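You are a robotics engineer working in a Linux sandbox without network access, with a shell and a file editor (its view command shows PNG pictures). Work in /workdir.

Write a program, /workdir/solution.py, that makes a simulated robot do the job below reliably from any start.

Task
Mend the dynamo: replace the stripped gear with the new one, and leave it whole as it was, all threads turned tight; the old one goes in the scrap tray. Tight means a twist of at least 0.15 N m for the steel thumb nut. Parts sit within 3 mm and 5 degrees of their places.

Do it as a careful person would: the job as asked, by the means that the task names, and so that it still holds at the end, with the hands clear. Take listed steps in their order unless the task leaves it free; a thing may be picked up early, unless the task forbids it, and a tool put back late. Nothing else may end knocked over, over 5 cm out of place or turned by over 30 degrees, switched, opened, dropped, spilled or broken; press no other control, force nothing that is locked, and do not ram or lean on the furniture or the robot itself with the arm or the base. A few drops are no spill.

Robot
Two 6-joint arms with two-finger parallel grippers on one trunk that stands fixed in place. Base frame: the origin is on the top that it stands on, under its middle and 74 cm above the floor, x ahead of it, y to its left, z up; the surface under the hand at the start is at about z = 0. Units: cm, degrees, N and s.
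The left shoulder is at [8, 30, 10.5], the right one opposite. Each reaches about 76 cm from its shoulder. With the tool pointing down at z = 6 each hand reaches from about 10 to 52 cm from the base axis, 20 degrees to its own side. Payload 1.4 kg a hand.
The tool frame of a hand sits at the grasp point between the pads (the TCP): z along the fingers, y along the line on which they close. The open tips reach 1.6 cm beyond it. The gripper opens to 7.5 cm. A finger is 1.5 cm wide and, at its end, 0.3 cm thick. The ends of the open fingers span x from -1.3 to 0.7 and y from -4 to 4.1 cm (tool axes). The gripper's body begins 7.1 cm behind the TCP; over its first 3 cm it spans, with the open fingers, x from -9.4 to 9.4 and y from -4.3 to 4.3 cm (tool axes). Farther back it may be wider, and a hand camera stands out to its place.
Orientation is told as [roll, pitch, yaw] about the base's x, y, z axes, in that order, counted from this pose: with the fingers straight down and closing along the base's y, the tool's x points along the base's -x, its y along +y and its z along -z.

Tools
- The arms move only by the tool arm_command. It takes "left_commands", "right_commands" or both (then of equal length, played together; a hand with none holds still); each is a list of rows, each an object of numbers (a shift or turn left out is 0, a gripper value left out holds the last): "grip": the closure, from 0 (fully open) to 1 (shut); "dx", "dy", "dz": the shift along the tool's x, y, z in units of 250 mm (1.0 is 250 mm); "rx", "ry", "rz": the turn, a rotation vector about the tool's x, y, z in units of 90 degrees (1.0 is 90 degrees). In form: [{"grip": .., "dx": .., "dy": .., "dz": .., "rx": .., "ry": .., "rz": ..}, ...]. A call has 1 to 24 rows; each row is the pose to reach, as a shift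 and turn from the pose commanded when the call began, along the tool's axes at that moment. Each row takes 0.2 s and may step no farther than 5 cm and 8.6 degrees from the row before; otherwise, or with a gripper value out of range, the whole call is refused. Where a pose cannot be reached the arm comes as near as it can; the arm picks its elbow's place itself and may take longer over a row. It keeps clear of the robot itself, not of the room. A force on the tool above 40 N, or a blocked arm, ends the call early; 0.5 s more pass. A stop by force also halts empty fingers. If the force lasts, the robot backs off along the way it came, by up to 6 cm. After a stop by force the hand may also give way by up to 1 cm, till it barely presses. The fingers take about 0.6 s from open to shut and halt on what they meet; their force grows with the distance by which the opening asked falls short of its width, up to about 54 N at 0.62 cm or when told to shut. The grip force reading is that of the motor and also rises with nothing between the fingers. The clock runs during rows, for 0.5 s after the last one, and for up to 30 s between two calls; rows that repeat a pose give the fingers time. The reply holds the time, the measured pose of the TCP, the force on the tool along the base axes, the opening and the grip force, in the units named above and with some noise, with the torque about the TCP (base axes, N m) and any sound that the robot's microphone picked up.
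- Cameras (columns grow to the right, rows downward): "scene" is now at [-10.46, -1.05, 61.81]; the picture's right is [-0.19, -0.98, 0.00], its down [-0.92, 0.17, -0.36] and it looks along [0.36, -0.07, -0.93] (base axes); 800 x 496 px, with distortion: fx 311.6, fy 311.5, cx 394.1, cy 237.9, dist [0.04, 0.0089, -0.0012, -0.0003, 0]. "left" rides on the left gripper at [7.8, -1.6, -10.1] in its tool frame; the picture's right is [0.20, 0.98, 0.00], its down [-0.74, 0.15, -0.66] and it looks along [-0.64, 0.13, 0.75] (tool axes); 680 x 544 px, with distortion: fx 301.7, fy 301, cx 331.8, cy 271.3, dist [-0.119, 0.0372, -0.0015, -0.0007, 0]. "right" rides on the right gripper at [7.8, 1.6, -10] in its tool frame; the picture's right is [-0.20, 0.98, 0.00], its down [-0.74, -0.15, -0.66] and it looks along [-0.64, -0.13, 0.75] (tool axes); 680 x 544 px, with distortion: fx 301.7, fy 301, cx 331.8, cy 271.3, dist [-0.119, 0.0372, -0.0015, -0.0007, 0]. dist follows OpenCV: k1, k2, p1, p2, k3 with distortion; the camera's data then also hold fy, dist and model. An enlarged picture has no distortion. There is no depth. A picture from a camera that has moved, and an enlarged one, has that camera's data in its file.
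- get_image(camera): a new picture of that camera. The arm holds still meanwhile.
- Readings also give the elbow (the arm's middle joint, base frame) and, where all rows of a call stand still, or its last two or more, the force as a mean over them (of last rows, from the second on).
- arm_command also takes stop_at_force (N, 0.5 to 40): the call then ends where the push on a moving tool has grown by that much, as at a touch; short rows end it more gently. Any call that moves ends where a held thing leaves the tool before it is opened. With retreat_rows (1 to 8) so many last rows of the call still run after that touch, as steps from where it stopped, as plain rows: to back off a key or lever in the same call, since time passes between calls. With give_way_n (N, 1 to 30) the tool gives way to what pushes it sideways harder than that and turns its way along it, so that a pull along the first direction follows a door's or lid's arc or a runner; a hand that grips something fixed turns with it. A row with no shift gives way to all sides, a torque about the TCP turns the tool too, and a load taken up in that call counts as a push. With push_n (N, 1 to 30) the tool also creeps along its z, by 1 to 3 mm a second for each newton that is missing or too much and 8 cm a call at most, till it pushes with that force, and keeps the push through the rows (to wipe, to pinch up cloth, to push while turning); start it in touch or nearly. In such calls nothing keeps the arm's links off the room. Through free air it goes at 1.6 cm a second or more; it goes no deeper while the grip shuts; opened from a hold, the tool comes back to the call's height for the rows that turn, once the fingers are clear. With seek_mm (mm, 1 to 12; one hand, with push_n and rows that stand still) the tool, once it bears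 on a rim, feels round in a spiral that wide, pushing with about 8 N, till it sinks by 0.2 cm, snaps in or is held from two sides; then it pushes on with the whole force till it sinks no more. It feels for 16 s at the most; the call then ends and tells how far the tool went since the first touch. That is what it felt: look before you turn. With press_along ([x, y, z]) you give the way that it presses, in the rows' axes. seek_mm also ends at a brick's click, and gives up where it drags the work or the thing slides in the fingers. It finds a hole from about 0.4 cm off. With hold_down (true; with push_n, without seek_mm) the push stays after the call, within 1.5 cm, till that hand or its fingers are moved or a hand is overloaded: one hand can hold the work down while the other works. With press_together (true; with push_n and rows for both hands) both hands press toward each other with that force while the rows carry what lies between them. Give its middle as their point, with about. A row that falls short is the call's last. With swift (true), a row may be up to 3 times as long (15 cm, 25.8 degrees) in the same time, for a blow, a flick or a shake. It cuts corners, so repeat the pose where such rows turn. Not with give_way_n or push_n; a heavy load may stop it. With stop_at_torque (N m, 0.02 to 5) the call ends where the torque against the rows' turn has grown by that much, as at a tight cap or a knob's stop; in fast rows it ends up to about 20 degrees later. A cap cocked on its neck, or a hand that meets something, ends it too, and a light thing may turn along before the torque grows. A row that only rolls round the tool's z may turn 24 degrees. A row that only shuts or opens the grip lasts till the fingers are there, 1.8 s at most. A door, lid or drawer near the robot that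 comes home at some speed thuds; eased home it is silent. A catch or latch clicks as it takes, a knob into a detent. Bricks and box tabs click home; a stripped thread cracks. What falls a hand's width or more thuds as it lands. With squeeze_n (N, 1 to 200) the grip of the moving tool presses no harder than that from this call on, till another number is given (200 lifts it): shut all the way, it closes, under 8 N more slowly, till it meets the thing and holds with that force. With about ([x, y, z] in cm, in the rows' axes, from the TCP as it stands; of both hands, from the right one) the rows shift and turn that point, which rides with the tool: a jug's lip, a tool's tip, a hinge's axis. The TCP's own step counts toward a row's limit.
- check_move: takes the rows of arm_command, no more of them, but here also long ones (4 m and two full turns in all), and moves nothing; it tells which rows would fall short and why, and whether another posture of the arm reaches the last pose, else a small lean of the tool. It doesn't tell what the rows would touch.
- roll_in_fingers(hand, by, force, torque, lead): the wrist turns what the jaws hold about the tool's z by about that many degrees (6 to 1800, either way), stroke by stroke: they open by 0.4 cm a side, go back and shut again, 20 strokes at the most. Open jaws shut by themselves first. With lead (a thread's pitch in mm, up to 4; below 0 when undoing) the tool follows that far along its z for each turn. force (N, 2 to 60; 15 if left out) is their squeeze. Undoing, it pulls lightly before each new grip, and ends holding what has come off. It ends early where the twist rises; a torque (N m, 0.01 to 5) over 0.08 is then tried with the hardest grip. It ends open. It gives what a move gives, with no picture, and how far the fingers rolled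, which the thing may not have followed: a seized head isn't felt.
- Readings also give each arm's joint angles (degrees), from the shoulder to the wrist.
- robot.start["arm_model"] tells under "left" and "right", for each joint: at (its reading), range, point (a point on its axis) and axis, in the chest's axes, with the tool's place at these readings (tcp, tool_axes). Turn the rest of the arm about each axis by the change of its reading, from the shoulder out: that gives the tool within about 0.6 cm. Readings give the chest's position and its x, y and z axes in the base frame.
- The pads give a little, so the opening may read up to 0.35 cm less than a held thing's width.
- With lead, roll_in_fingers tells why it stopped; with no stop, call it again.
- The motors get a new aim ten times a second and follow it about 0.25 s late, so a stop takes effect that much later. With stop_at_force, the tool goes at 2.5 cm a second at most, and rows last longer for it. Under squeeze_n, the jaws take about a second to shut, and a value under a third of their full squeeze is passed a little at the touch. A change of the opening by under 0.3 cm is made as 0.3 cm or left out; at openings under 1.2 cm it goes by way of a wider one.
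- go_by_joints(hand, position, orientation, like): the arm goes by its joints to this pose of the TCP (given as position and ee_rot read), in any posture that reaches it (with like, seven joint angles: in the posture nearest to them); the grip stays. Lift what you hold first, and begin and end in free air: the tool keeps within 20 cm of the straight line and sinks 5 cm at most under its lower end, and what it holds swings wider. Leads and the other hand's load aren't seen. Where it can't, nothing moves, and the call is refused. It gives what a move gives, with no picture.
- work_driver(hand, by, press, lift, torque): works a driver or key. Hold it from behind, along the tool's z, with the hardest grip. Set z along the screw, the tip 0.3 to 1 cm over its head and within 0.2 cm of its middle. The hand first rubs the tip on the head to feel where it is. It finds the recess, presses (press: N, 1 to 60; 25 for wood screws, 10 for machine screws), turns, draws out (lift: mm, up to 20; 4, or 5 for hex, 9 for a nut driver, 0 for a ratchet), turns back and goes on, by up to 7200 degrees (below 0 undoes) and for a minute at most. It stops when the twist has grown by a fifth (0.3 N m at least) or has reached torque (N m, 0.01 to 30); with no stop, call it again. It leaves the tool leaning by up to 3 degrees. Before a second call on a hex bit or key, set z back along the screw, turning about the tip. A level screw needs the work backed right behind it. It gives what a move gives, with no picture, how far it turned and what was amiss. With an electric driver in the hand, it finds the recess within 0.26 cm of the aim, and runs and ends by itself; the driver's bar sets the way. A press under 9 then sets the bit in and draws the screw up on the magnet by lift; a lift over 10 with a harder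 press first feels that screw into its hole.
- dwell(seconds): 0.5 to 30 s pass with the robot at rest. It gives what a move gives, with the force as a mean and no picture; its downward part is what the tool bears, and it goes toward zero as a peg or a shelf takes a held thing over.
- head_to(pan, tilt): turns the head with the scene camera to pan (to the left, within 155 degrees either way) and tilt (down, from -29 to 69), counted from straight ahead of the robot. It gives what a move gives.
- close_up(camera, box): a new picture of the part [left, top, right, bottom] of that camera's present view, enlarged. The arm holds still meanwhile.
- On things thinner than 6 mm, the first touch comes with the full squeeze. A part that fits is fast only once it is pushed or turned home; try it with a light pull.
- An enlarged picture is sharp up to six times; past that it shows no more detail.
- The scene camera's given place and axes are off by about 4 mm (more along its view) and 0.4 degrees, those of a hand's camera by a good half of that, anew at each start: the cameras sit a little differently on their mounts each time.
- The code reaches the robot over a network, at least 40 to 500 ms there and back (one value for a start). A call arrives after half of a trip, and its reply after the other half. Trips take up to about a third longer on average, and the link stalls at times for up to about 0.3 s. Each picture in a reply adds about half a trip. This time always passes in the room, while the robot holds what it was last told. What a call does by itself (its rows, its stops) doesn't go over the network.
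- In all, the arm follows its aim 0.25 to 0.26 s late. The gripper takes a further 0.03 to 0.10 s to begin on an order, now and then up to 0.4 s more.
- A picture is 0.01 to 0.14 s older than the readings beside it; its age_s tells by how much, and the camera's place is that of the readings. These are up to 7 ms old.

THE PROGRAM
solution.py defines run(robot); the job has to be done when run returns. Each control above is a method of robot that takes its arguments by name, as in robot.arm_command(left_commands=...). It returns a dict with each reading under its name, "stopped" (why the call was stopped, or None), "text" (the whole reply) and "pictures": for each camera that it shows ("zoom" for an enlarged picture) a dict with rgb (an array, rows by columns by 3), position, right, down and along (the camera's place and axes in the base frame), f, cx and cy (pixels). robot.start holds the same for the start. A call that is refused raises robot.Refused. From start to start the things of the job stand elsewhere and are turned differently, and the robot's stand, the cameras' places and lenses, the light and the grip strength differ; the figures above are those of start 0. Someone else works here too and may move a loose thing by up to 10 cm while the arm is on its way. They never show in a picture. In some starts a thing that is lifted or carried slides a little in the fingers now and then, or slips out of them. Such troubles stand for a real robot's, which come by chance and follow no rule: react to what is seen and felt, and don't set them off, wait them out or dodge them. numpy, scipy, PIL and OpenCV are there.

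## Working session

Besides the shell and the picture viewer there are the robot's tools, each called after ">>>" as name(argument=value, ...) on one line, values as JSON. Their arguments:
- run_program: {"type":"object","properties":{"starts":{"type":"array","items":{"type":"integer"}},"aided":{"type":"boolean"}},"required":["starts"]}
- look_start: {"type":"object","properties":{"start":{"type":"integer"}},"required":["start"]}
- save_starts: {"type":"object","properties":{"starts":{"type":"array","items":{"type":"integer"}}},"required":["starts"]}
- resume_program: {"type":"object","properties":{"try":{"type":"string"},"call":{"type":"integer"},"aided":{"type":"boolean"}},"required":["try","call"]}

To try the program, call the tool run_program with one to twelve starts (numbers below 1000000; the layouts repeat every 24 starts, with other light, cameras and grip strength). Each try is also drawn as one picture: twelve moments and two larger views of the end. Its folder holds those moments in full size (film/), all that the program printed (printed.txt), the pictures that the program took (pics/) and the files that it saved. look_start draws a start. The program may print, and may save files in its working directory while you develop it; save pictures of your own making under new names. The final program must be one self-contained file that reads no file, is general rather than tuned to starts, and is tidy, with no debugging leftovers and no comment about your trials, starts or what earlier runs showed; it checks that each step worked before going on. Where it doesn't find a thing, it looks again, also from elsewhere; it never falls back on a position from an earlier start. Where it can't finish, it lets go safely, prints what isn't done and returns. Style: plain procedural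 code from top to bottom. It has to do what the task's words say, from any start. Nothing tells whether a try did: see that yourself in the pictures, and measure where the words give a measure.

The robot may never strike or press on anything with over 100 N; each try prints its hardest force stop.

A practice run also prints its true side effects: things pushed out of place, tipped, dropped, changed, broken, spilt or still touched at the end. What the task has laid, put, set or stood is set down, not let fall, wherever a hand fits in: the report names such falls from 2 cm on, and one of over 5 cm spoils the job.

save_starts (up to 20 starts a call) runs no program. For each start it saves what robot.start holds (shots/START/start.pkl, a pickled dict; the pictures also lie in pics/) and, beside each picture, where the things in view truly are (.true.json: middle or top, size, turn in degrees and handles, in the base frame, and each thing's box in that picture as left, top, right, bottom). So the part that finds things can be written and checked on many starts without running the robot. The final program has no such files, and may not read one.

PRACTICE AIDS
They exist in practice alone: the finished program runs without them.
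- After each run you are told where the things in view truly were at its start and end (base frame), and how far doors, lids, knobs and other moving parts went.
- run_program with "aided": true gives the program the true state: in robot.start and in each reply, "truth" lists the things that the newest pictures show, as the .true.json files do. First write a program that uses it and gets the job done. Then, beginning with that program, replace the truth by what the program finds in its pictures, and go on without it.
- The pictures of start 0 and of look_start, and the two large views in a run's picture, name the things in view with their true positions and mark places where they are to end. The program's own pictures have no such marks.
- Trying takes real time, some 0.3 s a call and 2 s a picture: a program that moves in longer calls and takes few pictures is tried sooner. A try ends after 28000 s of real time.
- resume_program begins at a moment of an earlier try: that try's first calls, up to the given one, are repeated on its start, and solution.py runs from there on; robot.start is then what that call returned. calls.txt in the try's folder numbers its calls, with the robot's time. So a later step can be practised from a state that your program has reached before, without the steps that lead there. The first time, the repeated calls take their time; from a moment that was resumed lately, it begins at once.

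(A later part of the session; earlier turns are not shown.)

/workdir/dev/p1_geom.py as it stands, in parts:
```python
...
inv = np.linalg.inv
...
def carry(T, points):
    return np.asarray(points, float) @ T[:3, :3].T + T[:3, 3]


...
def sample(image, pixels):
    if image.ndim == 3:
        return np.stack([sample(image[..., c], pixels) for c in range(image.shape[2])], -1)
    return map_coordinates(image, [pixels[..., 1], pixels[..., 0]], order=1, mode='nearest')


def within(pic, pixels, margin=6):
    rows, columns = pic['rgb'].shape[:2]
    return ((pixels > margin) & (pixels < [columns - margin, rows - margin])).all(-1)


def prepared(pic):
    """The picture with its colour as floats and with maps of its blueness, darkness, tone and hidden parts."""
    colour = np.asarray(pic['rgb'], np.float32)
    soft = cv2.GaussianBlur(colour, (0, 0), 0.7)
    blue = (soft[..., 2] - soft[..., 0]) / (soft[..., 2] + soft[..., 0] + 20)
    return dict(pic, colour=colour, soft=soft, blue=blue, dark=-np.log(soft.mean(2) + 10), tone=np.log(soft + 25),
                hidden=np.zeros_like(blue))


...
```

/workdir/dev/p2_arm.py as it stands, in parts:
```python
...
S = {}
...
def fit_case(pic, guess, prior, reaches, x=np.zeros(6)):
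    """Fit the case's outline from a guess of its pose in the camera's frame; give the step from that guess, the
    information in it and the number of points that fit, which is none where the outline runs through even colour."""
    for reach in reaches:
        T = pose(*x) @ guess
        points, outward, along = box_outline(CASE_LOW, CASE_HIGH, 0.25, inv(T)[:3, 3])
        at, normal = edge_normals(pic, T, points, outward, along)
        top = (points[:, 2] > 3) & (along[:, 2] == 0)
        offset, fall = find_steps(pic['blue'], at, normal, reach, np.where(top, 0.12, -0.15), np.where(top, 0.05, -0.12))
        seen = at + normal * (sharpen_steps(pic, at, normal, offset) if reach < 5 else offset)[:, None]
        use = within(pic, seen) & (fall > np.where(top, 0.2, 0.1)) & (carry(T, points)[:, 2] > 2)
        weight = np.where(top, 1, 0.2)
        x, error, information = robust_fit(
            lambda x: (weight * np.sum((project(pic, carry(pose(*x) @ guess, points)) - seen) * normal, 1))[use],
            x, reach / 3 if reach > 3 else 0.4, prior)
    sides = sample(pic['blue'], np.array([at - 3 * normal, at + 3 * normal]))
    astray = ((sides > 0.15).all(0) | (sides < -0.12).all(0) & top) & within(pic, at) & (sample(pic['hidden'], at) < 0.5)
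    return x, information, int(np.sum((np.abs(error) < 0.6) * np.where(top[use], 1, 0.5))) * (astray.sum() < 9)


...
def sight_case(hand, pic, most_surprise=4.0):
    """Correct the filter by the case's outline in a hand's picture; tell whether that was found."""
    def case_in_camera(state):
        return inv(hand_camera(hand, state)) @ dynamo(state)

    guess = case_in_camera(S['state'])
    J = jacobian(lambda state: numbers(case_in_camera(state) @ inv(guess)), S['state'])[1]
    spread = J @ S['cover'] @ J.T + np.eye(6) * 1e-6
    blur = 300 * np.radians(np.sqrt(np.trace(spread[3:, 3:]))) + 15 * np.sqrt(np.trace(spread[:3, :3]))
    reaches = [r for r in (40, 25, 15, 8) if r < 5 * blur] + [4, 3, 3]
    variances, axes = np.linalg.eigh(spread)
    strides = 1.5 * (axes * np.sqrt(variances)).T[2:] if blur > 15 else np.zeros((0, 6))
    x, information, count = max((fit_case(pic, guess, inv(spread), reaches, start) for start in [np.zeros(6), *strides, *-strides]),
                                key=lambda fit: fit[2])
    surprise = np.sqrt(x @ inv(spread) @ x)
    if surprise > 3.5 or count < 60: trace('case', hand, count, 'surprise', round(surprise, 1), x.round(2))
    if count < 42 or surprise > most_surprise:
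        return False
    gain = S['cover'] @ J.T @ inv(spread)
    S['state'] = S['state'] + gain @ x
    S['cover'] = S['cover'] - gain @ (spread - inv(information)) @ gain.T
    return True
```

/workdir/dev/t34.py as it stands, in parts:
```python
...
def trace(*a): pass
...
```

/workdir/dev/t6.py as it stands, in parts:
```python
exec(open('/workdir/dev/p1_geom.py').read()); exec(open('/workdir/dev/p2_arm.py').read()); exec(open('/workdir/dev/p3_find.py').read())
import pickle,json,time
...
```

```bash
cd /workdir/dev; cat p5_job.py dev.py
```

```text
# ---------------------------------------------------------------- taking apart

def wake(hand):
    """Learn how a hand and its camera truly sit, from its own fingers and from three views of the dynamo."""
    y, z = read_pose(hand)[1:3, 3]
    move(hand, upright(22, y, max(z, 13), 0))
    for turn in (0, 30, -30):
        move(hand, rest_pose(hand) @ pose(rz=turn))
        if fit_mount(hand, picture(hand)):
            break
    else:
        raise Trouble(f'the {hand} camera does not show its fingers')
    for share_of_stud, yaw in ((0.9, -20), (0.5, 25), (0.7, 0)):
        go(hand, over(share_of_stud * STUD[hand], 0, TRAVEL + 0.5, ALONG[hand] + yaw))
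        look(hand)


def take_off(hand, name, level):
    """Grip a part on the dynamo and draw it off upward; give its pose in the tool frame."""
    yaw = 200 if hand == 'right' else 0
    home = home_of(hand, name)
    aim = upright(home[0, 3], 0, level + PARTS[name]['tips'] + TIP, yaw)
    for _ in range(3):
        let_go(hand, name)
        go(hand, over(home[0, 3], 0, 11, yaw), 11)
        settle(hand, aim)
        if not grip(hand, name):
            continue
        rise(hand, aim[2, 3] + 2.2, pace=0.3)
        raised = case_raised(hand, home[0, 3])
        if raised < 0.5 or np.isinf(raised):
            rise(hand, max(11, aim[2, 3] + 3))
            return DOWN @ pose(z=-TIP - PARTS[name]['tips'], rz=-yaw)
        lower(hand, dynamo() @ aim, 20)
    raise Trouble(f'the {name} does not come off')


def grip_nut(hand, level, yaw, force):
    let_go(hand, 'nut')
    aim = upright(STUD[hand], 0, level + PARTS['nut']['tips'] + TIP, yaw)
    if np.linalg.norm((dynamo() @ aim - true_pose(hand))[:3, 3]) < 1:
        move(hand, dynamo() @ aim, pace=1.5, spin=18, swift=True, rest=1)
    else:
        go(hand, over(STUD[hand], 0, 11, yaw), 11)
    settle(hand, aim)
    if not grip(hand, 'nut', force):
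        S['place'][hand, 'nut'] = dynamo() @ home_of(hand, 'nut')
        raise Slipped(f'the {hand} hand has missed its nut')


def undo_nut(hand, level):
    """Unscrew a nut, stroke by stroke, till it lifts off; give its pose in the tool frame."""
    for stroke in range(18):
        first, last = stroke_ends(hand)
        grip_nut(hand, level, first, 200 if stroke == 0 else None)
        level, _ = turn_nut(hand, level, last, spin=10.5, swift=True)
        if level > NUT_OFF - 0.04 and comes_free(hand, STUD[hand]):
            return DOWN @ pose(z=-TIP - PARTS['nut']['tips'])
    raise Trouble('a nut does not come off')


def after_slip(hand, name, slip):
    """Tell of a slip; give the part's level where it has stayed on its stud, pin or shaft."""
    print(slip)
    leave(hand, name)
    away = (S['place'][hand, name] - dynamo() @ home_of(hand, name))[:2, 3]
    return seat_level(hand, name) if np.linalg.norm(away) < 2.5 else None


def get_hold(hand, name, level):
    if level is None:
        return pick(hand, name)
    return undo_nut(hand, level) if name == 'nut' else take_off(hand, name, level)


def remove(hand, name, put_away):
    """Take a part off the dynamo and put it away; take it up again where it slips out."""
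    level = home_of(hand, name)[2, 3]
    for _ in range(5):
        try:
            if put_away(hand, name, get_hold(hand, name, level)):
                return
            level = None
        except Slipped as slip:
            level = after_slip(hand, name, slip)
    raise Trouble(f'the {name} could not be put away')


def park(hand, name, held):
    """Stand a part at the place chosen for it, a nut on the case beside its stud."""
    place = dynamo() @ pose(0.9 * STUD[hand], 3.2, CASE_HIGH[2]) if name == 'nut' else S['parking']
    if name == 'bar':
        pass_with_bar(place)
    if name == 'nut':
        rise(hand, 10.3, pace=0.7)
        look(hand)
    goal = grasp_pose(hand, name, place)
    set_down(hand, name, pose(*place[:3, 3], rz=heading(goal @ held)), goal)
    return True


def find_tray(hand):
    near = pose(*(S['tray'] if S['tray'] is not None else rest_pose(hand)[:2, 3]))
    for view in viewpoints(hand, 'old gear', near):
        go(hand, view, 10.5)
        pic = picture(hand)
        S['tray'] = spot_tray(pic, hand_camera(hand))
        if S['tray'] is not None:
            return pose(*S['tray'], 0.4)
    raise Trouble('the scrap tray is not to be found')


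def scrap(hand, name, held):
    """Lay the old gear in the scrap tray; tell whether it is then seen there."""
    place = find_tray(hand)
    for _ in range(3):
        goal = grasp_pose(hand, name, place)
        go(hand, pose(z=4) @ goal, 10.5)
        middle = spot_tray(picture(hand), hand_camera(hand))
        if middle is not None and np.linalg.norm(middle - place[:2, 3]) < 1.5:
            break
        place = find_tray(hand)
    set_down(hand, name, place, goal)
    gear = find(hand, name)
    middle = spot_tray(picture(hand), hand_camera(hand))
    return np.linalg.norm(gear[:2, 3] - (find_tray(hand)[:2, 3] if middle is None else middle)) < 4.5


# ---------------------------------------------------------------- putting together

def put_gear_on(hand, name, held):
    """Set the new gear on its pin with its teeth between those of the large gear."""
    go(hand, over(PIN + 2, 0, 10.5, 0), 10.5)
    look(hand)
    middle = carry(dynamo(), [SHAFT, 0, 4.6])
    pic = enlarged(hand, carry(inv(true_pose(hand)), middle), 9)
    phase, strength = tooth_phase(pic, inv(dynamo()) @ hand_camera(hand), [SHAFT, 0, 4.6], 3.0, 30,
                                  contrast(pic['soft'][..., 0], pic['soft'][..., 2]))
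    trace('phase', round(phase, 1), round(strength, 3))
    held = still_held(hand, name, held)
    base = heading(DOWN @ held)
    held = thread_on(hand, name, held, pose(PIN, 0, 6.0, rz=base + wrap(9 - 1.5 * phase - base, 18)), 2.15, 5.2)
    for turn in (5, -10, 15, -20, 25, -15):
        if part_pose(hand, held)[2, 3] < 4.25:
            break
        move(hand, true_pose(hand) @ held @ pose(rz=turn) @ inv(held), spin=1.5, pivot=held[:3, 3], push_n=4)
        held = still_held(hand, name, held)
        look(hand)
        trace('wiggled', numbers(part_pose(hand, held)).round(2))
    leave(hand, name)


def put_bar_on(hand, name, held):
    pass_with_bar(dynamo())
    go(hand, over(0, 0, 11, -heading(DOWN @ held)), 11)
    thread_on(hand, name, still_held(hand, name, held), pose(0, 0, 7.8), 2.1, 6.25)
    leave(hand, name)


def start_nut(hand, held):
    """Turn a held nut onto its stud till a light pull no longer lifts it off."""
    u = STUD[hand]
    for shift in ((0, 0), (0, 0), (0.08, 0), (-0.08, 0), (0, 0.08), (0, -0.08)):
        first, last = stroke_ends(hand)
        base = heading(DOWN @ held)
        go(hand, over(u, 0, 10.5, last), 10.5)
        held = hover(hand, 'nut', still_held(hand, 'nut', held), pose(*shift) @ pose(u, 0, 7.4, rz=last + base))
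        lower(hand, pose(z=-0.6) @ true_pose(hand), 5)
        for yaw in np.linspace(last, first, 3)[1:]:
            look(hand)
            goal = dynamo() @ pose(u, 0, part_pose(hand, held)[2, 3], rz=yaw + base) @ inv(held)
            move(hand, goal, pivot=held[:3, 3], push_n=4)
            show(hand, 'starting')
        loosen_dynamo(0.05, 0.25)
        send(hand, [np.eye(4)] * 3, push_n=1)
        if not comes_free(hand, u):
            return
    raise Trouble('a nut does not take on its thread')


def draw_clear(hand):
    """Draw this end of the case by its gripped nut a little away, where it stands close to a foot of the robot."""
    feet = (ROBOT_FEET - dynamo()[:2, 3]) @ dynamo()[:2, :2]
    feet, core = feet[feet[:, 0] * STUD[hand] > 0], np.array(CASE_HIGH[:2]) - 1
    gap = min(np.clip(feet, -core, core) - feet, key=np.linalg.norm, default=core)
    trace('room', round(np.linalg.norm(gap) - 1, 2))
    if np.linalg.norm(gap) < 2.1:
        move(hand, pose(*dynamo()[:2, :2] @ (2.5 * unit(gap) - gap)) @ true_pose(hand), pace=0.15)
        loosen_dynamo(0.6, 3)
        look(hand)


def twist_home(hand):
    """Turn a gripped nut on in small steps; tell whether the twist has come to well above what counts as tight."""
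    twists = []
    while len(twists) < 14 and abs(backward(hand, read_pose(hand))[5]) < 114:
        twists.append(send(hand, [pose(rz=3)] * 3)[hand + '_torque'][2])
        if len(twists) > 1 and np.mean(twists[-2:]) > 0.42:
            trace('twists', twists)
            return True
    trace('twists', twists)
    return False


def do_up_nut(hand, level):
    """Screw a started nut down, lightly gripped at first and with the hardest grip near its seat."""
    for _ in range(16):
        first, last = stroke_ends(hand)
        if level > NUT_SEAT + 0.125:
            grip_nut(hand, level, last, None)
            if level < NUT_SEAT + 0.3:
                draw_clear(hand)
            level, _ = turn_nut(hand, level, first, spin=10.5, swift=True)
            continue
        grip_nut(hand, level, last, 200)
        level, arrived = turn_nut(hand, level, first, stop_at_torque=0.22)
        if not arrived and twist_home(hand):
            return leave(hand, 'nut')
    raise Trouble('a nut does not get tight')


def put_nut_on(hand, name, held):
    start_nut(hand, held)
    do_up_nut(hand, NUT_OFF - 0.09)


def put_knob_on(hand, name, held):
    base = heading(DOWN @ held)
    yaw = 0 if abs(base) < 45 else base + wrap(-base, 30)
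    go(hand, over(SHAFT, 0, 11.5, yaw - base), 11.5)
    thread_on(hand, name, still_held(hand, name, held), pose(SHAFT, 0, 7.8, rz=yaw), 0.95, 7.25)
    shut(hand, 200)
    S['heard'] = ''
    for force in (24, 30, 30):
        send(hand, [np.eye(4)] * 10, push_n=force)
        show(hand, 'pushed')
        if 'snap' in S['heard']:
            break
    send(hand, [np.eye(4)] * 6, push_n=2)
    leave(hand, name)


def install(hand, name, put_on):
    """Take up a part and fit it to the dynamo, till it is seen to sit at its place."""
    level, home = None, home_of(hand, name)
    for _ in range(5):
        try:
            put_on(hand, name, get_hold(hand, name, level))
            S['place'][hand, name] = dynamo() @ home
            level = seat_level(hand, name)
            if level is not None and level < home[2, 3] + 0.2:
                return
        except Slipped as slip:
            level = after_slip(hand, name, slip)
    raise Trouble(f'the {name} could not be brought to its place')


# ---------------------------------------------------------------- the job

def survey():
    pic = prepared(S['robot'].start['pictures']['scene'])
    find_dynamo(pic)
    S['tray'] = spot_tray(pic, camera_pose(pic))
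    wake('left')
    S['place']['left', 'new gear'] = pose(*rest_pose('left')[:2, 3], 0.3)
    find('left', 'new gear')


def knob_off():
    S['parking'] = bare_place('knob', (14, 48), [0])
    remove('left', 'knob', park)


def left_nut_off():
    remove('left', 'nut', park)
    retire('left')


def right_nut_off():
    wake('right')
    remove('right', 'nut', park)
    retire('right')


def bar_off():
    S['parking'] = bare_place('bar', (28, 44), [0, 15, -15, 30])
    remove('left', 'bar', park)
    retire('left')


def old_gear_out():
    remove('right', 'old gear', scrap)
    retire('right')


def new_gear_in():
    install('left', 'new gear', put_gear_on)


def bar_on():
    install('left', 'bar', put_bar_on)


def left_nut_on():
    install('left', 'nut', put_nut_on)
    retire('left')


def right_nut_on():
    install('right', 'nut', put_nut_on)
    retire('right')


def knob_on():
    install('left', 'knob', put_knob_on)
    retire('left')


STEPS = [('finding the dynamo and the new gear', survey), ('taking the knob off', knob_off),
         ('taking the left nut off', left_nut_off), ('taking the right nut off', right_nut_off),
         ('taking the cover bar off', bar_off), ('putting the stripped gear in the scrap tray', old_gear_out),
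         ('fitting the new gear', new_gear_in), ('putting the cover bar back', bar_on),
         ('screwing the left nut tight', left_nut_on), ('screwing the right nut tight', right_nut_on),
         ('pressing the knob on', knob_on)]


def stand_down(hand):
    """Set down what the hand still holds, open it and lift it clear."""
    name = S['held'][hand]
    if name:
        S['held'][hand] = None
        goal = true_pose(hand)
        goal[2, 3] = PARTS[name]['tips'] + TIP - 0.3
        lower(hand, goal)
        let_go(hand, name)
    rise(hand, max(TRAVEL, true_pose(hand)[2, 3]))


def run(robot):
    begin(robot)
    for done, (_, step) in enumerate(STEPS):
        try:
            step()
        except (Trouble, robot.Refused) as trouble:
            print(f'Stopped, as {trouble}. Not done: ' + '; '.join(text for text, _ in STEPS[done:]) + '.')
            for hand in SIDE:
                stand_down(hand)
            return
    print('The dynamo is mended, and the stripped gear lies in the scrap tray.')


import pickle, copy, time as _time, os
np.set_printoptions(linewidth=200, suppress=True, precision=3)
LOG = []
T0=_time.time()
def trace(*a):
    with open('trace.txt', 'a') as f: print(f"[{len(LOG)+S.get('base',0)} {S['read']['time']:.0f}s w{_time.time()-T0:.0f}]", *a, file=f)
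def checkpoint(name):
    pickle.dump(({k: v for k, v in S.items() if k != 'robot'}, len(LOG) + S.get('base', 0)), open(f'ck_{name}.pkl', 'wb'))
def relens():
    S.setdefault('place', {})
    if 'lens' not in S: S['lens'] = pickle.load(open('/workdir/shots/0/start.pkl', 'rb'))['pictures']
def restore(robot, path):
    d, n = pickle.load(open(path, 'rb')); S.update(d); S['robot'] = robot; S['base'] = n; relens()
def restore_log(robot, d, call):
    L = pickle.load(open(d + '/log.pkl', 'rb')); base = next(e['S'].get('base', 0) for _, _, e in L if e.get('S'))
    snap = [e['S'] for _, _, e in L[:call - base + 1] if e.get('S')][-1]
    S.update(snap); S['robot'] = robot; S['base'] = call; relens()
    S['read'] = [e for _, _, e in L[:call - base + 1] if 'left_position' in e][-1]
def show(h, tag=''):
    r = S['read']; extra = [l for l in r['text'].split('\n') if not l.startswith(('right_', 'left_', 'chest', 'head', 'time', 'left joints', 'right joints', 'stops so far'))]
    T = inv(dynamo()) @ true_pose(h)
    trace(tag, 'at', T[:3, 3].round(2), numbers(T @ DOWN)[3:].round(1), 'F', r[h + '_force'], 'T', r[h + '_torque'], 'w', r[h + '_grip_width'], r[h + '_finger_force'], (r['stopped'] or '')[:70], extra or '')
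def truth(name, r=None):
    return [(t.get('centre'), t.get('yaw'), t.get('tilt'), t.get('foot_top_z')) for t in (r or LOG[-1][2]).get('truth', []) if t['name'] == name]
class Spy:
    def __init__(self, robot): self._r = robot; self.start = robot.start; self.Refused = robot.Refused
    def __getattr__(self, name):
        f = getattr(self._r, name)
        def call(**kw):
            if len(LOG) > 1200 or _time.time() - T0 > 2700: raise RuntimeError('budget')
            r = f(**kw)
            e = {k: v for k, v in r.items() if k != 'pictures'}
            e['pics'] = {c: {k: v for k, v in p.items() if k != 'rgb'} for c, p in r.get('pictures', {}).items()}
            e['S'] = copy.deepcopy({k: v for k, v in S.items() if k not in ('robot','lens')}) if e['pics'] else None
            if e['S']: e['S']['read'] = {k: v for k, v in e['S']['read'].items() if k != 'pictures'}
            LOG.append((name, kw, e))
            return r
        return call
def dev_run(robot, body):
    try: body(Spy(robot))
    finally:
        s = {k: v for k, v in robot.start.items() if k != 'pictures'}
        s['pics'] = {c: {k: v for k, v in p.items() if k != 'rgb'} for c, p in robot.start.get('pictures', {}).items()}; s['S'] = None
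        pickle.dump([('start', {}, s)] + LOG, open('log.pkl', 'wb'))
def zoom_at(h,P,w):
    return enlarged(h,carry(inv(true_pose(h))@dynamo(),P),w)
def odd(hand, control, a):
    r = S['read']; st = r.get('stopped') or ''
    expected = ('changed by as much' in st and 'stop_at_force' in a) or 'torque grew' in st
    extra = [l for l in r['text'].split('\n') if not l.startswith(('right_', 'left_', 'chest', 'head', 'time', 'left joints', 'right joints', 'stops so far', 'stopped'))]
    if (st and not expected) or extra: trace('ODD', hand, true_pose(hand)[:3, 3].round(1), st[:200], [e[:200] for e in extra], 'w', opening(hand), 'F', r[hand + '_force'])
def steps_from(robot, first=0, last=99):
    import traceback
    for i, (text, step) in list(enumerate(STEPS))[first:last]:
        checkpoint(str(i)); trace('=====', i, text)
        try: step()
        except Exception as e:
            trace(traceback.format_exc()[-900:]); trace('FAILED', i, text, e); print('FAILED', i, text, e); return
    trace('ALL DONE'); print('ALL DONE')
```

```bash
cd /workdir/dev; cat o.py t34.py t31.py t32.py lg.py; ls ../runs | tail -40; df -h /workdir | tail -1; nproc
```

```text
import glob as _g
for _f in sorted(_g.glob('/workdir/dev/p[0-9]_*.py')): exec(open(_f).read())
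import pickle, json, glob, copy
from PIL import Image, ImageDraw
np.set_printoptions(linewidth=200, suppress=True, precision=3)
def trace(*a): print(*a)
def load(d):
    """dict name -> pic with S snapshot, hand"""
    d='/workdir/runs/'+d
    L = pickle.load(open(d + '/log.pkl', 'rb')); out = {}; last=None
    files = {c: sorted(glob.glob(f'{d}/pics/*_{c}.png'),key=lambda f:int(f.split('/')[-1].split('_')[0])) for c in ('left', 'right', 'scene', 'zoom')}
    n={c:sum(c in e['pics'] for _,_,e in L) for c in files}
    for c in files: files[c]=files[c][len(files[c])-n[c]:] if n[c]<=len(files[c]) else [None]*(n[c]-len(files[c]))+files[c]
    base=next((e['S'].get('base',0) for _,_,e in L if e.get('S')),0)
    for i, (k, a, e) in enumerate(L):
        for c, p in e['pics'].items():
            f = files[c].pop(0)
            if f is None or e['S'] is None: continue
            p = dict(p); p['file']=f; p['name'] = f.split('/')[-1][:-4]; p['hand'] = a.get('camera', c); p['S']=e['S']; p['call']=i+base; p['truth']=e.get('truth')
            out[p['name']]=p
    return out
def use(p):
    S.clear(); S.update(copy.deepcopy(p['S']))
    q=prepared(dict(p, rgb=np.array(Image.open(p['file']).convert('RGB'))))
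    if p['hand'] in SIDE and 'zoom' not in p['name']: q['hidden']=gripper_mask(p['hand'],q)
    return q
def overlay(pic, sets, z=1):
    m = Image.fromarray(pic['rgb']).resize((pic['rgb'].shape[1] * z, pic['rgb'].shape[0] * z), Image.BICUBIC); d = ImageDraw.Draw(m)
    for px, col in sets:
        for x, y in (np.asarray(px).reshape(-1, 2) + 0.5) * z - 0.5: d.rectangle([x - 0.6, y - 0.6, x + 0.6, y + 0.6], fill=col)
    d.text((3,3),pic.get('name',''),fill='yellow')
    return m
def sheet(ims, cols=3, out='/tmp/a.png', w=None):
    if w: ims=[m.resize((w,int(m.height*w/m.width)),Image.LANCZOS) for m in ims]
    w=max(m.width for m in ims); h=max(m.height for m in ims); W=Image.new('RGB',(w*cols,h*((len(ims)+cols-1)//cols)))
    for i,m in enumerate(ims): W.paste(m,((i%cols)*w,(i//cols)*h))
    W.save(out)
def ortho(pic,cam,z,c,half,n=500,tick=0.5):
    g,col,seen=plan_view(pic,cam,z,np.array(c)-half,np.array(c)+half,2*half/n)
    m=Image.fromarray(np.uint8(col*seen[...,None]).transpose(1,0,2)[::-1]); d=ImageDraw.Draw(m)
    for t in np.arange(-np.floor(half/tick),np.floor(half/tick)+1)*tick:
        p=(t+half)/2/half*n; d.line([p,n/2-3,p,n/2+3],fill='cyan'); d.line([n/2-3,p,n/2+3,p],fill='cyan')
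    d.text((3,3),f"{pic['name']} z={z}",fill='yellow'); return m
def upgrade(s):
    """old 29-state snapshot -> 33"""
    if len(s['state'])==29:
        M=np.zeros((33,29)); idx=list(range(12))+[14]+list(range(15,27))+[29]+[30,31,32]
        M[idx,range(29)]=1; s['state']=M@s['state']; s['cover']=M@s['cover']@M.T
_use=use
def use(p):
    upgrade(p['S']); return _use(p)
# stress test of the first looks: random wrong initial states
exec(open('o.py').read())
import sys,time
from multiprocessing import Pool
def trace(*a): pass
class Rb: pass
def work(d):
    P=load(d); L=pickle.load(open(f'/workdir/runs/{d}/log.pkl','rb')); rng=np.random.default_rng(1)
    rb=Rb(); st=dict(L[0][2]); st['pictures']={c:dict(p,rgb=np.array(Image.open(f'/workdir/runs/{d}/pics/000_{c}.png').convert('RGB'))) for c,p in st['pics'].items()}; rb.start=st
    out=[]
    for h in SIDE:
        ps=[p for n,p in P.items() if p['hand']==h and 'zoom' not in n][1:4]
        if len(ps)<3: continue
        pics=[use(p) for p in ps]; mount=dict(S['mount']); res=[]
        for trial in range(4):
            S.clear(); begin(rb); S['mount']=mount; t=[t for t in ps[0]['truth'] if t['name']=='dynamo case'][0]
            place_dynamo([*t['centre'][:2],t['yaw']])
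            if trial: S['state']=S['state']+0.8*rng.multivariate_normal(np.zeros(33),S['cover'])
            how=''
            for p,pic in zip(ps,pics):
                b=read_pose(h); S['read']=p['S']['read']; note_motion(h,b)
                ok=sight_case(h,pic); how+='.' if ok else ''
                if not ok:
                    for k,(sh,tu,sa) in enumerate(((0.3,1.5,0),(1.5,6.0,0),(0,0,0.7))):
                        loosen_dynamo(sh,tu); loosen_arm(h,sa)
                        if sight_case(h,pic,8.0): ok=True; how+=str(k); break
                    else: how+='X'
            T=inv(dynamo())@true_pose(h)
            if trial==0: T0=T
            e=numbers(inv(T0)@T); res.append(how+('' if np.abs(e[:3]).max()<0.06 and np.abs(e[3:]).max()<0.3 else f'!{np.abs(e[:3]).max():.2f}/{np.abs(e[3:]).max():.1f}'))
        out.append(h[0]+' '+' '.join(res))
    return d+'  '+' | '.join(out)
if __name__=='__main__':
    ds=[d.split('/')[-2] for d in sorted(glob.glob('/workdir/runs/'+sys.argv[1]+'/log.pkl'))]
    with Pool(2) as pool:
        for s in pool.map(work,ds): print(s[:330])
exec(open('o.py').read())
import sys
P=load(sys.argv[1]); calls=[int(a) for a in sys.argv[2:]]
ims=[]
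for n,p in P.items():
    if p['call'] not in calls: continue
    pic=use(p); h=p['hand']
    if h=='scene' or 'zoom' in n: ims.append(overlay(pic,[])); continue
    T0=inv(hand_camera(h))@dynamo()
    a=project(pic,carry(T0,box_outline(CASE_LOW,CASE_HIGH,0.25,inv(T0)[:3,3])[0]))
    ok=sight_case(h,pic); T1=inv(hand_camera(h))@dynamo()
    print(n,p['call'],ok,S['state'][-3:],[ (t['centre'],t['yaw']) for t in p['truth'] or [] if t['name']=='dynamo case'])
    ims.append(overlay(pic,[(a,'yellow'),(project(pic,carry(T1,box_outline(CASE_LOW,CASE_HIGH,0.25,inv(T1)[:3,3])[0])),'lime')]))
sheet(ims,3,w=560)
exec(open('o.py').read())
import sys
P=load(sys.argv[1]); calls=[int(a) for a in sys.argv[2:]]
ims=[overlay(use(p),[]) for n,p in P.items() if p['call'] in calls]
sheet(ims,3,w=520)
import pickle,sys,numpy as np
d=sys.argv[1]; a,b=int(sys.argv[2]),int(sys.argv[3]); names=sys.argv[4:]
L=pickle.load(open(f'/workdir/runs/{d}/log.pkl','rb'))
base=next((e['S'].get('base',0) for _,_,e in L if e.get('S')),0)
for i,(k,kw,e) in enumerate(L):
    if not a<=i+base<=b: continue
    h='right' if 'right_commands' in kw or kw.get('camera')=='right' else 'left'
    rows=kw.get(h+'_commands',[]); o={x:y for x,y in kw.items() if 'commands' not in x}
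    last={x:round(y*(25 if x[0]=='d' else 90 if x[0]=='r' else 1),2) for x,y in rows[-1].items() if abs(y)>2e-3} if rows else ''
    t=[(x['name'],x.get('centre'),x.get('yaw'),x.get('tilt')) for x in e.get('truth',[]) if any(n in x['name'] for n in names)] if e['pics'] else ''
    if k=='arm_command': print(i+base,h[0],len(rows),last,o,'->',e[h+'_position'],e[h+'_ee_rot'][2],'F',e[h+'_force'],'w',e[h+'_grip_width'],e[h+'_finger_force'],(e['stopped'] or '')[:60],e.get('heard') or '')
    else: print(i+base,k,o,e.get('text','')[:100] if k=='check_move' else '',t)
023_start14
023_start4
023_start9
024_start1
024_start14
024_start4
024_start9
025_start0
025_start10
025_start11
025_start12
025_start13
025_start15
025_start2
025_start3
025_start5
025_start6
025_start7
025_start8
026_start0
026_start11
026_start15
026_start16
026_start17
026_start18
026_start19
026_start2
026_start5
027_start15
027_start24
027_start25
027_start26
027_start27
027_start28
027_start30
027_start31
027_start32
027_start33
027_start34
027_start5
/dev/vda        252G  5.7G   76G   7% /
2
```

```bash
cd /workdir/dev; grep -h room ../runs/027_start*/trace.txt | awk '{print $NF}' | tr '\n' ' '; echo; grep -B1 -A4 room ../runs/027_start5/trace.txt | cut -c1-200 | head -30; cat t35.py; timeout 500 python3 t34.py '027_start2[4-8]'
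```

```text
5.29 5.28 5.29 8.87 8.92 8.87 7.99 7.97 7.94 8.6 8.59 8.59 4.61 4.61 4.6 7.77 7.78 7.78 4.25 4.09 4.07 11.49 11.51 11.52 2.92 2.9 2.9 8.34 8.33 8.33 1.47 1.49 1.41 4.04 4.04 4.03 8.4 8.39 8.37 5.39 5.37 5.42 3.2 3.2 3.2 5.9 5.9 5.9 -0.24 -0.02 0.04 8.62 8.61 8.6 
[376 745s w874]   grip nut 2.43 22.2
[376 745s w874] room -0.24
[380 757s w891] turned 6.65 at [-9.94  0.46  8.61] [  0.8   1.  -92.7] F [2.2, 1.9, -0.1] T [-0.12, 0.1, 0.07] w 2.43 21.9  
[383 762s w897] case left 70 surprise 4.4 [-0.16  0.05  0.06 -0.26 -1.48  0.37]
[383 762s w897]   settle [-0.5  -0.42  0.02  0.14 -0.75  0.32]
[385 764s w900]   settle [-0.04 -0.16 -0.05  0.23 -0.3   0.34]
[387 769s w903]   grip nut 2.46 22.7
[387 769s w903] room -0.02
[391 780s w920] turned 6.58 at [-9.98  0.25  8.57] [  0.8   0.6 -93.9] F [1.8, 0.4, -0.3] T [0.04, 0.09, 0.06] w 2.46 22.2  
[394 786s w931]   settle [-0.39 -0.11  0.04  0.18 -0.8   0.8 ]
[396 788s w935]   settle [-0.02 -0.17  0.01  0.12 -0.34  0.31]
[398 793s w943]   grip nut 2.46 21.4
[398 793s w943] room 0.04
[402 804s w967] turned 6.51 at [-9.98 -0.12  8.43] [  0.1   0.  -92.2] F [3.2, 0.2, 0.2] T [0.09, 0.01, 0.1] w 2.43 22.0  
[405 810s w972]   settle [ 0.02  0.43 -0.   -0.77 -0.51 -1.1 ]
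[407 812s w974]   settle [-0.07  0.01 -0.02 -0.01 -0.19  0.05]
[408 814s w976]   grip nut 2.4 60.0
--
[484 968s w1135]   grip nut 2.43 22.0
[484 968s w1135] room 8.62
[485 974s w1142] turned 6.67 at [10.2   0.06  8.52] [-0.1 -0.3 23.2] F [2.6, 2.3, 2.9] T [-0.16, 0.02, 0.09] w 2.43 22.1  
[488 979s w1147]   settle [-0.02  0.17 -0.   -0.59  0.18 -0.38]
[490 984s w1150]   grip nut 2.46 21.5
[490 984s w1150] room 8.61
[491 990s w1158] turned 6.61 at [10.14  0.04  8.52] [-0.2 -0.2 22.9] F [2.4, 3.1, 1.9] T [-0.09, -0.06, 0.07] w 2.46 21.2  
[494 995s w1163]   settle [-0.1   0.23 -0.   -0.46 -0.01 -0.35]
[496 1000s w1166]   grip nut 2.43 21.7
[496 1000s w1166] room 8.6
[497 1006s w1173] turned 6.54 at [10.09 -0.    8.45] [ 0.4 -0.3 23.1] F [-0.4, -2.9, -0.7] T [-0.18, 0.13, 0.04] w 2.43 21.7  
[500 1011s w1178]   settle [ 0.17  0.06 -0.02  0.13  0.25 -0.19]
exec(open('o.py').read())
P=load('027_start27'); p=P['006_left']; pic=use(p); h='left'
print(p['S']['read']['left_position'],p['S']['read']['left_ee_rot'], p.get('age_s'), p['f'],p['dist'])
guess=inv(hand_camera(h))@dynamo()
ims=[]
for st in ([0.26,2.56,1.93,2.18,-1.55,0.85],[0.26,2.0,1.0,-2,-1.55,0.85],[0.26,1.5,0.5,-4,-1.55,0.85]):
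    x,info,c=fit_case(pic,guess,np.eye(6)/100,(25,15,8,4,3,3),np.array(st,float)); print(x,c)
    T=pose(*x)@guess
    pts,outw,al=box_outline(CASE_LOW,CASE_HIGH,0.25,inv(T)[:3,3])
    ims.append(overlay(pic,[(project(pic,carry(T,pts)),'lime')],3).crop((650,330,1350,1180)))
ims[2]=Image.fromarray(np.uint8(np.clip(pic['blue']*400+128,0,255))).resize((2040,1632)).crop((650,330,1350,1180)).convert('RGB')
sheet(ims,3,w=560)
027_start24  l ... ... ... ... | r ... ... ... ...
027_start25  l ... ... ... ... | r ... ... ... ...
027_start26  l ... ... ...!0.09/0.5 ...!0.16/0.9 | r ... ... ... ...
027_start27  l X.. X.. X.. X..
027_start28  l ... ... ... ... | r ... ...!0.09/0.5 ... ...!0.08/0.5
```

```bash
cd /workdir/dev; python3 lg.py 027_start5 374 403 "dynamo case" | cut -c1-260; python3 lg.py 027_start5 0 4 "dynamo case" | cut -c1-200; ls ../runs/027_start5; cat ../runs/027_start5/printed.txt | tail -20
```

```text
374 l 16 {'dx': -1.3, 'dy': 0.6, 'dz': 0.05, 'rx': -3.39, 'rz': 107.86} {'swift': True} -> [15.18, 20.55, 8.31] 82.6 F [1.5, 1.2, 0.3] w 4.24 0.0  
375 get_image {'camera': 'left'}  [('dynamo case', [17.8, 9.5, 3.6], -74.0, 0)]
376 l 3 {'grip': 1.0} {'squeeze_n': 25} -> [15.31, 20.57, 8.31] 83.0 F [-1.3, 0.9, 1.4] w 2.43 22.2  
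377 l 12 {'dx': 1.0, 'dy': -1.39, 'dz': -0.18, 'ry': -0.19} {} -> [15.27, 20.38, 8.36] 82.0 F [-3.1, 4.0, 4.7] w 2.46 22.5  
378 get_image {'camera': 'left'}  [('dynamo case', [17.8, 9.5, 3.6], -74.0, 0)]
379 l 24 {'dx': -0.98, 'dy': -1.02, 'dz': -0.06, 'rx': 3.31, 'ry': 4.87, 'rz': -119.43} {'swift': True} -> [17.03, 21.25, 8.34] -156.5 F [1.0, 1.6, 3.1] w 2.43 21.3  
380 l 2 {'dx': -0.63, 'dy': -0.2, 'dz': 0.06, 'rx': 0.52, 'ry': -1.08, 'rz': 11.99} {'swift': True} -> [16.82, 21.24, 8.29] -168.3 F [2.2, 1.9, -0.1] w 2.43 21.9  
381 l 1 {'grip': 0.43} {'squeeze_n': 200} -> [16.87, 20.48, 8.23] -168.9 F [0.4, 2.1, -0.8] w 4.24 0.1  
382 l 16 {'dx': -1.72, 'dy': -0.24, 'rx': -3.71, 'ry': -2.66, 'rz': 108.98} {'swift': True} -> [15.24, 20.11, 8.28] 81.2 F [0.2, 0.5, 0.3] w 4.24 0.0  
383 get_image {'camera': 'left'}  [('dynamo case', [18.1, 9.4, 3.6], -75.0, 0)]
384 l 2 {'dx': -0.44, 'dy': -0.37, 'ry': -0.6, 'rz': 0.33} {} -> [15.59, 20.52, 8.25] 81.4 F [-1.1, -0.6, -1.4] w 4.24 0.1  
385 get_image {'camera': 'left'}  [('dynamo case', [18.1, 9.4, 3.6], -75.0, 0)]
386 l 2 {'dx': -0.05, 'dy': -0.15, 'dz': -0.06, 'rx': 0.22, 'ry': -0.3, 'rz': 0.34} {} -> [15.67, 20.56, 8.22] 81.1 F [-2.0, -1.0, -1.7] w 4.24 0.1  
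387 l 3 {'grip': 1.0} {'squeeze_n': 25} -> [15.77, 20.58, 8.23] 80.9 F [1.2, -1.7, 1.1] w 2.46 22.7  
388 l 11 {'dx': 0.46, 'dy': -1.45, 'dz': -0.17} {} -> [15.81, 20.41, 8.33] 79.6 F [-3.9, 3.9, 1.6] w 2.48 23.8  
389 get_image {'camera': 'left'}  [('dynamo case', [18.1, 9.4, 3.6], -75.0, 0)]
390 l 24 {'dx': -0.89, 'dy': -0.92, 'dz': -0.08, 'rx': 4.51, 'ry': 4.58, 'rz': -119.71} {'swift': True} -> [17.71, 21.31, 8.3] -158.9 F [0.1, 0.0, -1.0] w 2.46 22.1  
391 l 2 {'dx': -0.93, 'dy': -0.14, 'dz': 0.07, 'rx': 0.18, 'ry': -1.72, 'rz': 11.9} {'swift': True} -> [17.04, 21.16, 8.25] -170.5 F [1.8, 0.4, -0.3] w 2.46 22.2  
392 l 1 {'grip': 0.43} {'squeeze_n': 200} -> [17.25, 20.6, 8.23] -171.4 F [-0.1, 0.7, -1.9] w 4.27 0.0  
393 l 16 {'dx': -1.61, 'dz': 0.07, 'rx': -3.88, 'ry': -2.26, 'rz': 105.46} {'swift': True} -> [15.77, 20.1, 8.21] 82.9 F [1.5, 0.0, 0.8] w 4.27 0.0  
394 get_image {'camera': 'left'}  [('dynamo case', [18.3, 9.3, 3.6], -76.0, 0)]
395 l 2 {'dx': -0.37, 'dy': -0.08, 'ry': -0.74, 'rz': 0.8} {} -> [15.81, 20.48, 8.21] 82.6 F [-1.0, -0.6, -0.5] w 4.27 0.0  
396 get_image {'camera': 'left'}  [('dynamo case', [18.3, 9.3, 3.6], -76.0, 0)]
397 l 2 {'dy': -0.17, 'ry': -0.35, 'rz': 0.31} {} -> [15.91, 20.52, 8.18] 82.0 F [-0.7, 0.8, -1.0] w 4.27 0.0  
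398 l 3 {'grip': 1.0} {'squeeze_n': 25} -> [16.0, 20.51, 8.11] 82.1 F [3.0, -0.5, 0.3] w 2.46 21.4  
399 l 10 {'dx': 0.44, 'dy': -1.39, 'dz': -0.15} {} -> [16.1, 20.37, 8.24] 81.1 F [-4.9, 1.2, 2.0] w 2.46 22.9  
400 get_image {'camera': 'left'}  [('dynamo case', [18.3, 9.3, 3.6], -76.0, 0)]
401 l 24 {'dx': -0.79, 'dy': -0.93, 'dz': -0.13, 'rx': 3.81, 'ry': 4.15, 'rz': -119.86} {'swift': True} -> [17.91, 21.33, 8.23] -157.1 F [-3.9, 3.0, -0.4] w 2.43 22.0  
402 l 2 {'dx': -0.9, 'ry': -1.64, 'rz': 12.0} {'swift': True} -> [16.97, 20.98, 8.16] -169.4 F [3.2, 0.2, 0.2] w 2.43 22.0  
403 l 1 {'grip': 0.43} {'squeeze_n': 200} -> [17.24, 20.44, 8.19] -169.3 F [0.2, 2.1, -3.0] w 4.24 0.0  
0 start {}  [('dynamo case', [18.4, 9.3, 3.6], -77.0, 0)]
1 l 8 {'dx': 17.7, 'dy': 0.06, 'dz': 0.06, 'ry': -0.2, 'rz': 0.2} {} -> [22.29, 29.94, 13.06] 0.1 F [2.3, 0.0, 2.8] w 7.51 0.0  
2 l 1 {'dx': 1.29, 'dy': 0.06, 'dz': 0.05, 'ry': 0.4} {} -> [20.84, 29.91, 13.03] -0.1 F [0.0, 2.2, 0.2] w 7.51 0.1  
3 get_image {'camera': 'left'}  [('dynamo case', [18.4, 9.3, 3.6], -77.0, 0)]
4 l 7 {'dx': -1.58, 'dy': -7.31, 'ry': -0.19, 'rz': 48.33} {} -> [22.15, 22.6, 13.01] -48.2 F [-1.6, 0.5, -1.3] w 7.51 0.1  
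calls.txt
ck_0.pkl
ck_1.pkl
ck_10.pkl
ck_2.pkl
ck_3.pkl
ck_4.pkl
ck_5.pkl
ck_6.pkl
ck_7.pkl
ck_8.pkl
ck_9.pkl
film
film.png
log.pkl
pics
printed.txt
solution.py
trace.txt
ALL DONE
```

```bash
cd /workdir/dev; python3 - <<'E'
import re
s=open('p2_arm.py').read()
s=s.replace("""        use = within(pic, seen) & (fall > np.where(top, 0.2, 0.1)) & (carry(T, points)[:, 2] > 2)
""","""        use = in_view(pic, seen) & (fall > np.where(top, 0.2, 0.1)) & (carry(T, points)[:, 2] > 2)
""")
s=s.replace("""& within(pic, at) & (sample(pic['hidden'], at) < 0.5)
""","""& in_view(pic, at)
""")
s=s.replace("""    strides = 1.5 * (axes * np.sqrt(variances)).T[2:]""","""    strides = 1.5 * (axes * np.sqrt(np.abs(variances))).T[2:]""")
s=s.replace("""    S['cover'] = S['cover'] - gain @ (spread - inv(information)) @ gain.T
""","""    cover = S['cover'] - gain @ (spread - inv(information)) @ gain.T
    S['cover'] = (cover + cover.T) / 2
""")
open('p2_arm.py','w').write(s)
s=open('p1_geom.py').read()
s=s.replace("""def prepared(pic):""","""def in_view(pic, pixels):
    return within(pic, pixels) & (sample(pic['hidden'], pixels) < 0.5)


def prepared(pic):""")
open('p1_geom.py','w').write(s)
E
timeout 550 python3 t34.py '027_start*'
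```

```text
027_start15  l ... ... ... ... | r ... ... ... ...
027_start24  l ... ... ... ... | r ... ... ... ...
027_start25  l ... ... ... ... | r ... ...!0.07/0.4 ... ...
027_start26  l ... ... ... ... | r ... ... ... ...
027_start27  l ... ... ... ...
027_start28  l ... ... ... ... | r ... ...!0.13/0.7 ... ...!0.06/0.3
027_start30  l ... ... ... ... | r ... ... ... ...
027_start31  l ... ... ... ... | r ... ... ... ...
027_start32  l ... ... ... ... | r ... ... ... ...
027_start33  l ... ... ... ... | r ... ... ... ...
027_start34  l ... ... ... .0. | r ... ...!0.07/0.4 ...!0.10/0.6 ...
027_start5  l ... .0. .0. ... | r ... ... ... ...
```

```bash
cd /workdir/dev; timeout 570 python3 t34.py '02[56]_start*'
```

```text
025_start0  l ... ... ... ...
025_start10  l ... ... ... ... | r ... ...!0.17/0.9 ...!0.08/0.4 ...
025_start11  l ... ... ... ...
025_start12  l ... .0. .0. ... | r ... ... ... ...
025_start13  l ... ... ... ... | r ... ... ... ...
025_start15  l ... ... ... ...
025_start3  l ... ... ... ... | r ... ... ... ...
025_start6  l ... ... ... ... | r ... ... ... ...
025_start7  l ... ... ... ... | r ... ... ... ...
025_start8  l ... ... ... ... | r ... ... ... ...
026_start0  l ... ... ... ... | r ... ... ... ...
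026_start11  l ... ... ... ... | r ... ... ... 0..
026_start15  l ... ... ... ... | r ... .0. ... ...
026_start16  l ... ... ... ... | r ... ... ... ...
026_start17  l ... ... ... ... | r ... ...!0.07/0.4 ... ...!0.06/0.3
026_start18  l ... ... ... ... | r ... ...!0.06/0.3 ... ...
026_start19  l ... ... ... ... | r .0. .0.!0.09/0.5 .0. ...
026_start2  l ... ... ... ... | r ... ... ... ...
026_start5  l ... .0. ... ... | r ... ...!0.06/0.3 ... ...<string>:186: RuntimeWarning: invalid value encountered in sqrt
```

```bash
cd /workdir/runs; grep -l "left the tool" 0*/trace.txt | while read f; do echo == $f; grep -B3 -A3 "left the tool" $f | cut -c1-230; done
```

```text
== 026_start2/trace.txt
[272 450s w779]   lower 0.12 [1.8, -0.4, 5.5] True
[273 452s w782]   grip bar 3.14 40.6
[276 453s w786] in hand bar 0.95 0.86 [ 0.09  0.06 -0.13  0.02  0.41  0.03]
[277 455s w788] ODD left [27.7 44.3 11. ] stopped in row 4 (left hand): the held thing left the tool; the commanded pose is now the measured one [] w 0.35 F [-1.2, -1.2, -1.3]
[282 458s w793] case left 0 surprise 0.0 [0. 0. 0. 0. 0. 0.]
[282 458s w793] spot bar 0.86 0.88 [28.17 44.52  0.    0.    0.   16.  ] [27.63 44.38 -0.02 -0.05  0.09 16.37]
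[285 461s w796] closely bar 1.0 [27.7  44.37 -0.24  0.13  0.89 16.55]
== 027_start15/trace.txt
[208 391s w560]   settle [-0.07 -0.03  0.17 -0.22 -0.09 -0.17]
[209 393s w562]   grip bar 3.12 42.0
[211 395s w565] raised 88 [-0.   -0.01  0.03]
[215 402s w569] ODD left [21.  36.7 11.2] stopped in row 7 (left hand): the held thing left the tool; the commanded pose is now the measured one [] w 0.0 F [-0.3, -0.9, -1.1]
[220 406s w573] case left 98 surprise 3.9 [-0.23 -0.08 -0.12  0.78  0.17  0.33]
[220 406s w573] spot bar 0.88 0.55 [ 20.36  32.36   0.     0.     0.   -60.  ] [ 20.29  32.55   0.     0.02   0.08 -60.08]
[224 410s w576] closely bar 1.0 [ 20.27  32.83   1.04   0.42   0.53 -60.96]
[226 413s w579]   lower 1.03 [2.4, 0.1, 1.4] False
[227 415s w580]   grip bar 3.12 42.0
[230 416s w583] in hand bar 0.97 0.86 [ 0.2   0.05 -0.15 -0.2   0.43 -0.1 ]
[231 418s w585] ODD left [20.2 33.  11. ] stopped in row 3 (left hand): the held thing left the tool; the commanded pose is now the measured one [] w 0.0 F [0.9, -0.1, 0.9]
[236 422s w588] spot bar 0.88 0.49 [ 20.86  31.69   0.     0.     0.   -60.  ] [ 20.62  31.94   0.01  -0.06  -0.09 -60.5 ]
[236 422s w588] spot bar 0.79 0.32 [ 21.96  29.94   0.     0.     0.   -60.  ] [ 21.55  30.3    0.     0.    -0.   -60.5 ]
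[236 422s w588] spot bar 0.76 0.37 [ 19.77  33.45   0.     0.     0.   -60.  ] [ 19.99  33.05   0.    -0.03  -0.06 -60.46]
== 027_start24/trace.txt
[269 449s w612]   lower 0.14 [2.8, 0.8, 6.1] True
[270 451s w613]   grip bar 3.12 41.5
[273 452s w616] in hand bar 0.97 0.92 [-0.04  0.07 -0.15  0.05  0.2   0.1 ]
[275 456s w620] ODD left [23.  41.2 11.1] stopped in row 9 (left hand): the held thing left the tool; the commanded pose is now the measured one [] w 0.0 F [-1.5, -1.4, -0.1]
[280 460s w623] case left 52 surprise 0.9 [-0.03  0.07  0.1  -0.09 -0.19 -0.06]
[280 460s w623] spot bar 0.88 1.0 [ 23.19  39.86   0.     0.     0.   -16.  ] [ 23.16  39.86  -0.     0.03  -0.01 -15.58]
[284 463s w626] closely bar 1.0 [ 23.09  39.88   0.04   0.07  -0.13 -15.41]
== 027_start28/trace.txt
[335 519s w700]   lower 0.01 [0.1, 1.0, 1.2] True
[336 521s w701]   grip nut 2.45 21.1
[338 522s w703] in hand nut 1 0.91 [-0.12  0.05  0.08  0.1   0.42  0.82]
[340 524s w705] ODD left [18.2 17.1 10.6] stopped in row 1 (left hand): the held thing left the tool; the commanded pose is now the measured one [] w 0.0 F [1.8, -1.0, 1.5]
[345 528s w708] spot nut 0.77 0.5 [20.71 13.23  3.8   0.    0.   23.  ] [20.46 13.17  3.8   0.   -0.   23.  ]
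[345 528s w708] spot nut 0.63 0.43 [22.6  13.36  0.    0.    0.   23.  ] [22.8  13.11  0.    0.02  0.01 23.  ]
[345 528s w708] spot nut 0.6 0.12 [18.16 17.13  0.    0.    0.   23.  ] [18.7  17.12  0.    0.    0.   23.  ]
```

```bash
cd /workdir/runs; python3 - <<'E'
import glob,re,numpy as np
np.set_printoptions(precision=2,suppress=True)
for f in sorted(glob.glob('02[567]_start*/trace.txt')):
    last=None;out=[]
    for l in open(f):
        if '  grip ' in l: last=None
        m=re.search(r'\[(\d+) .*in hand (.*?) ([\d.]+) ([\d.]+) \[(.*)\]',l)
        if m:
            v=np.array(m.group(5).split(),float); n=m.group(2)
            if last is not None and last[0]==n:
                d=v-last[1]
                if np.abs(d[:3]).max()>0.13 or np.abs(d[3:5]).max()>2.5: out.append(f"{m.group(1)} {n} {m.group(4)} {d}")
            last=(n,v)
    if out: print(f.split('/')[0],' ; '.join(out)[:420])
E
```

```text
026_start0 292 bar 0.8 [ 0.    0.   -0.17 -0.02 -0.15 -0.11]
027_start28 383 nut 0.59 [ 0.27  0.06 -0.25  0.06  0.09 -0.01]
027_start30 533 knob 0.67 [-0.01 -0.01 -0.25 -0.29  0.09  0.8 ]
```

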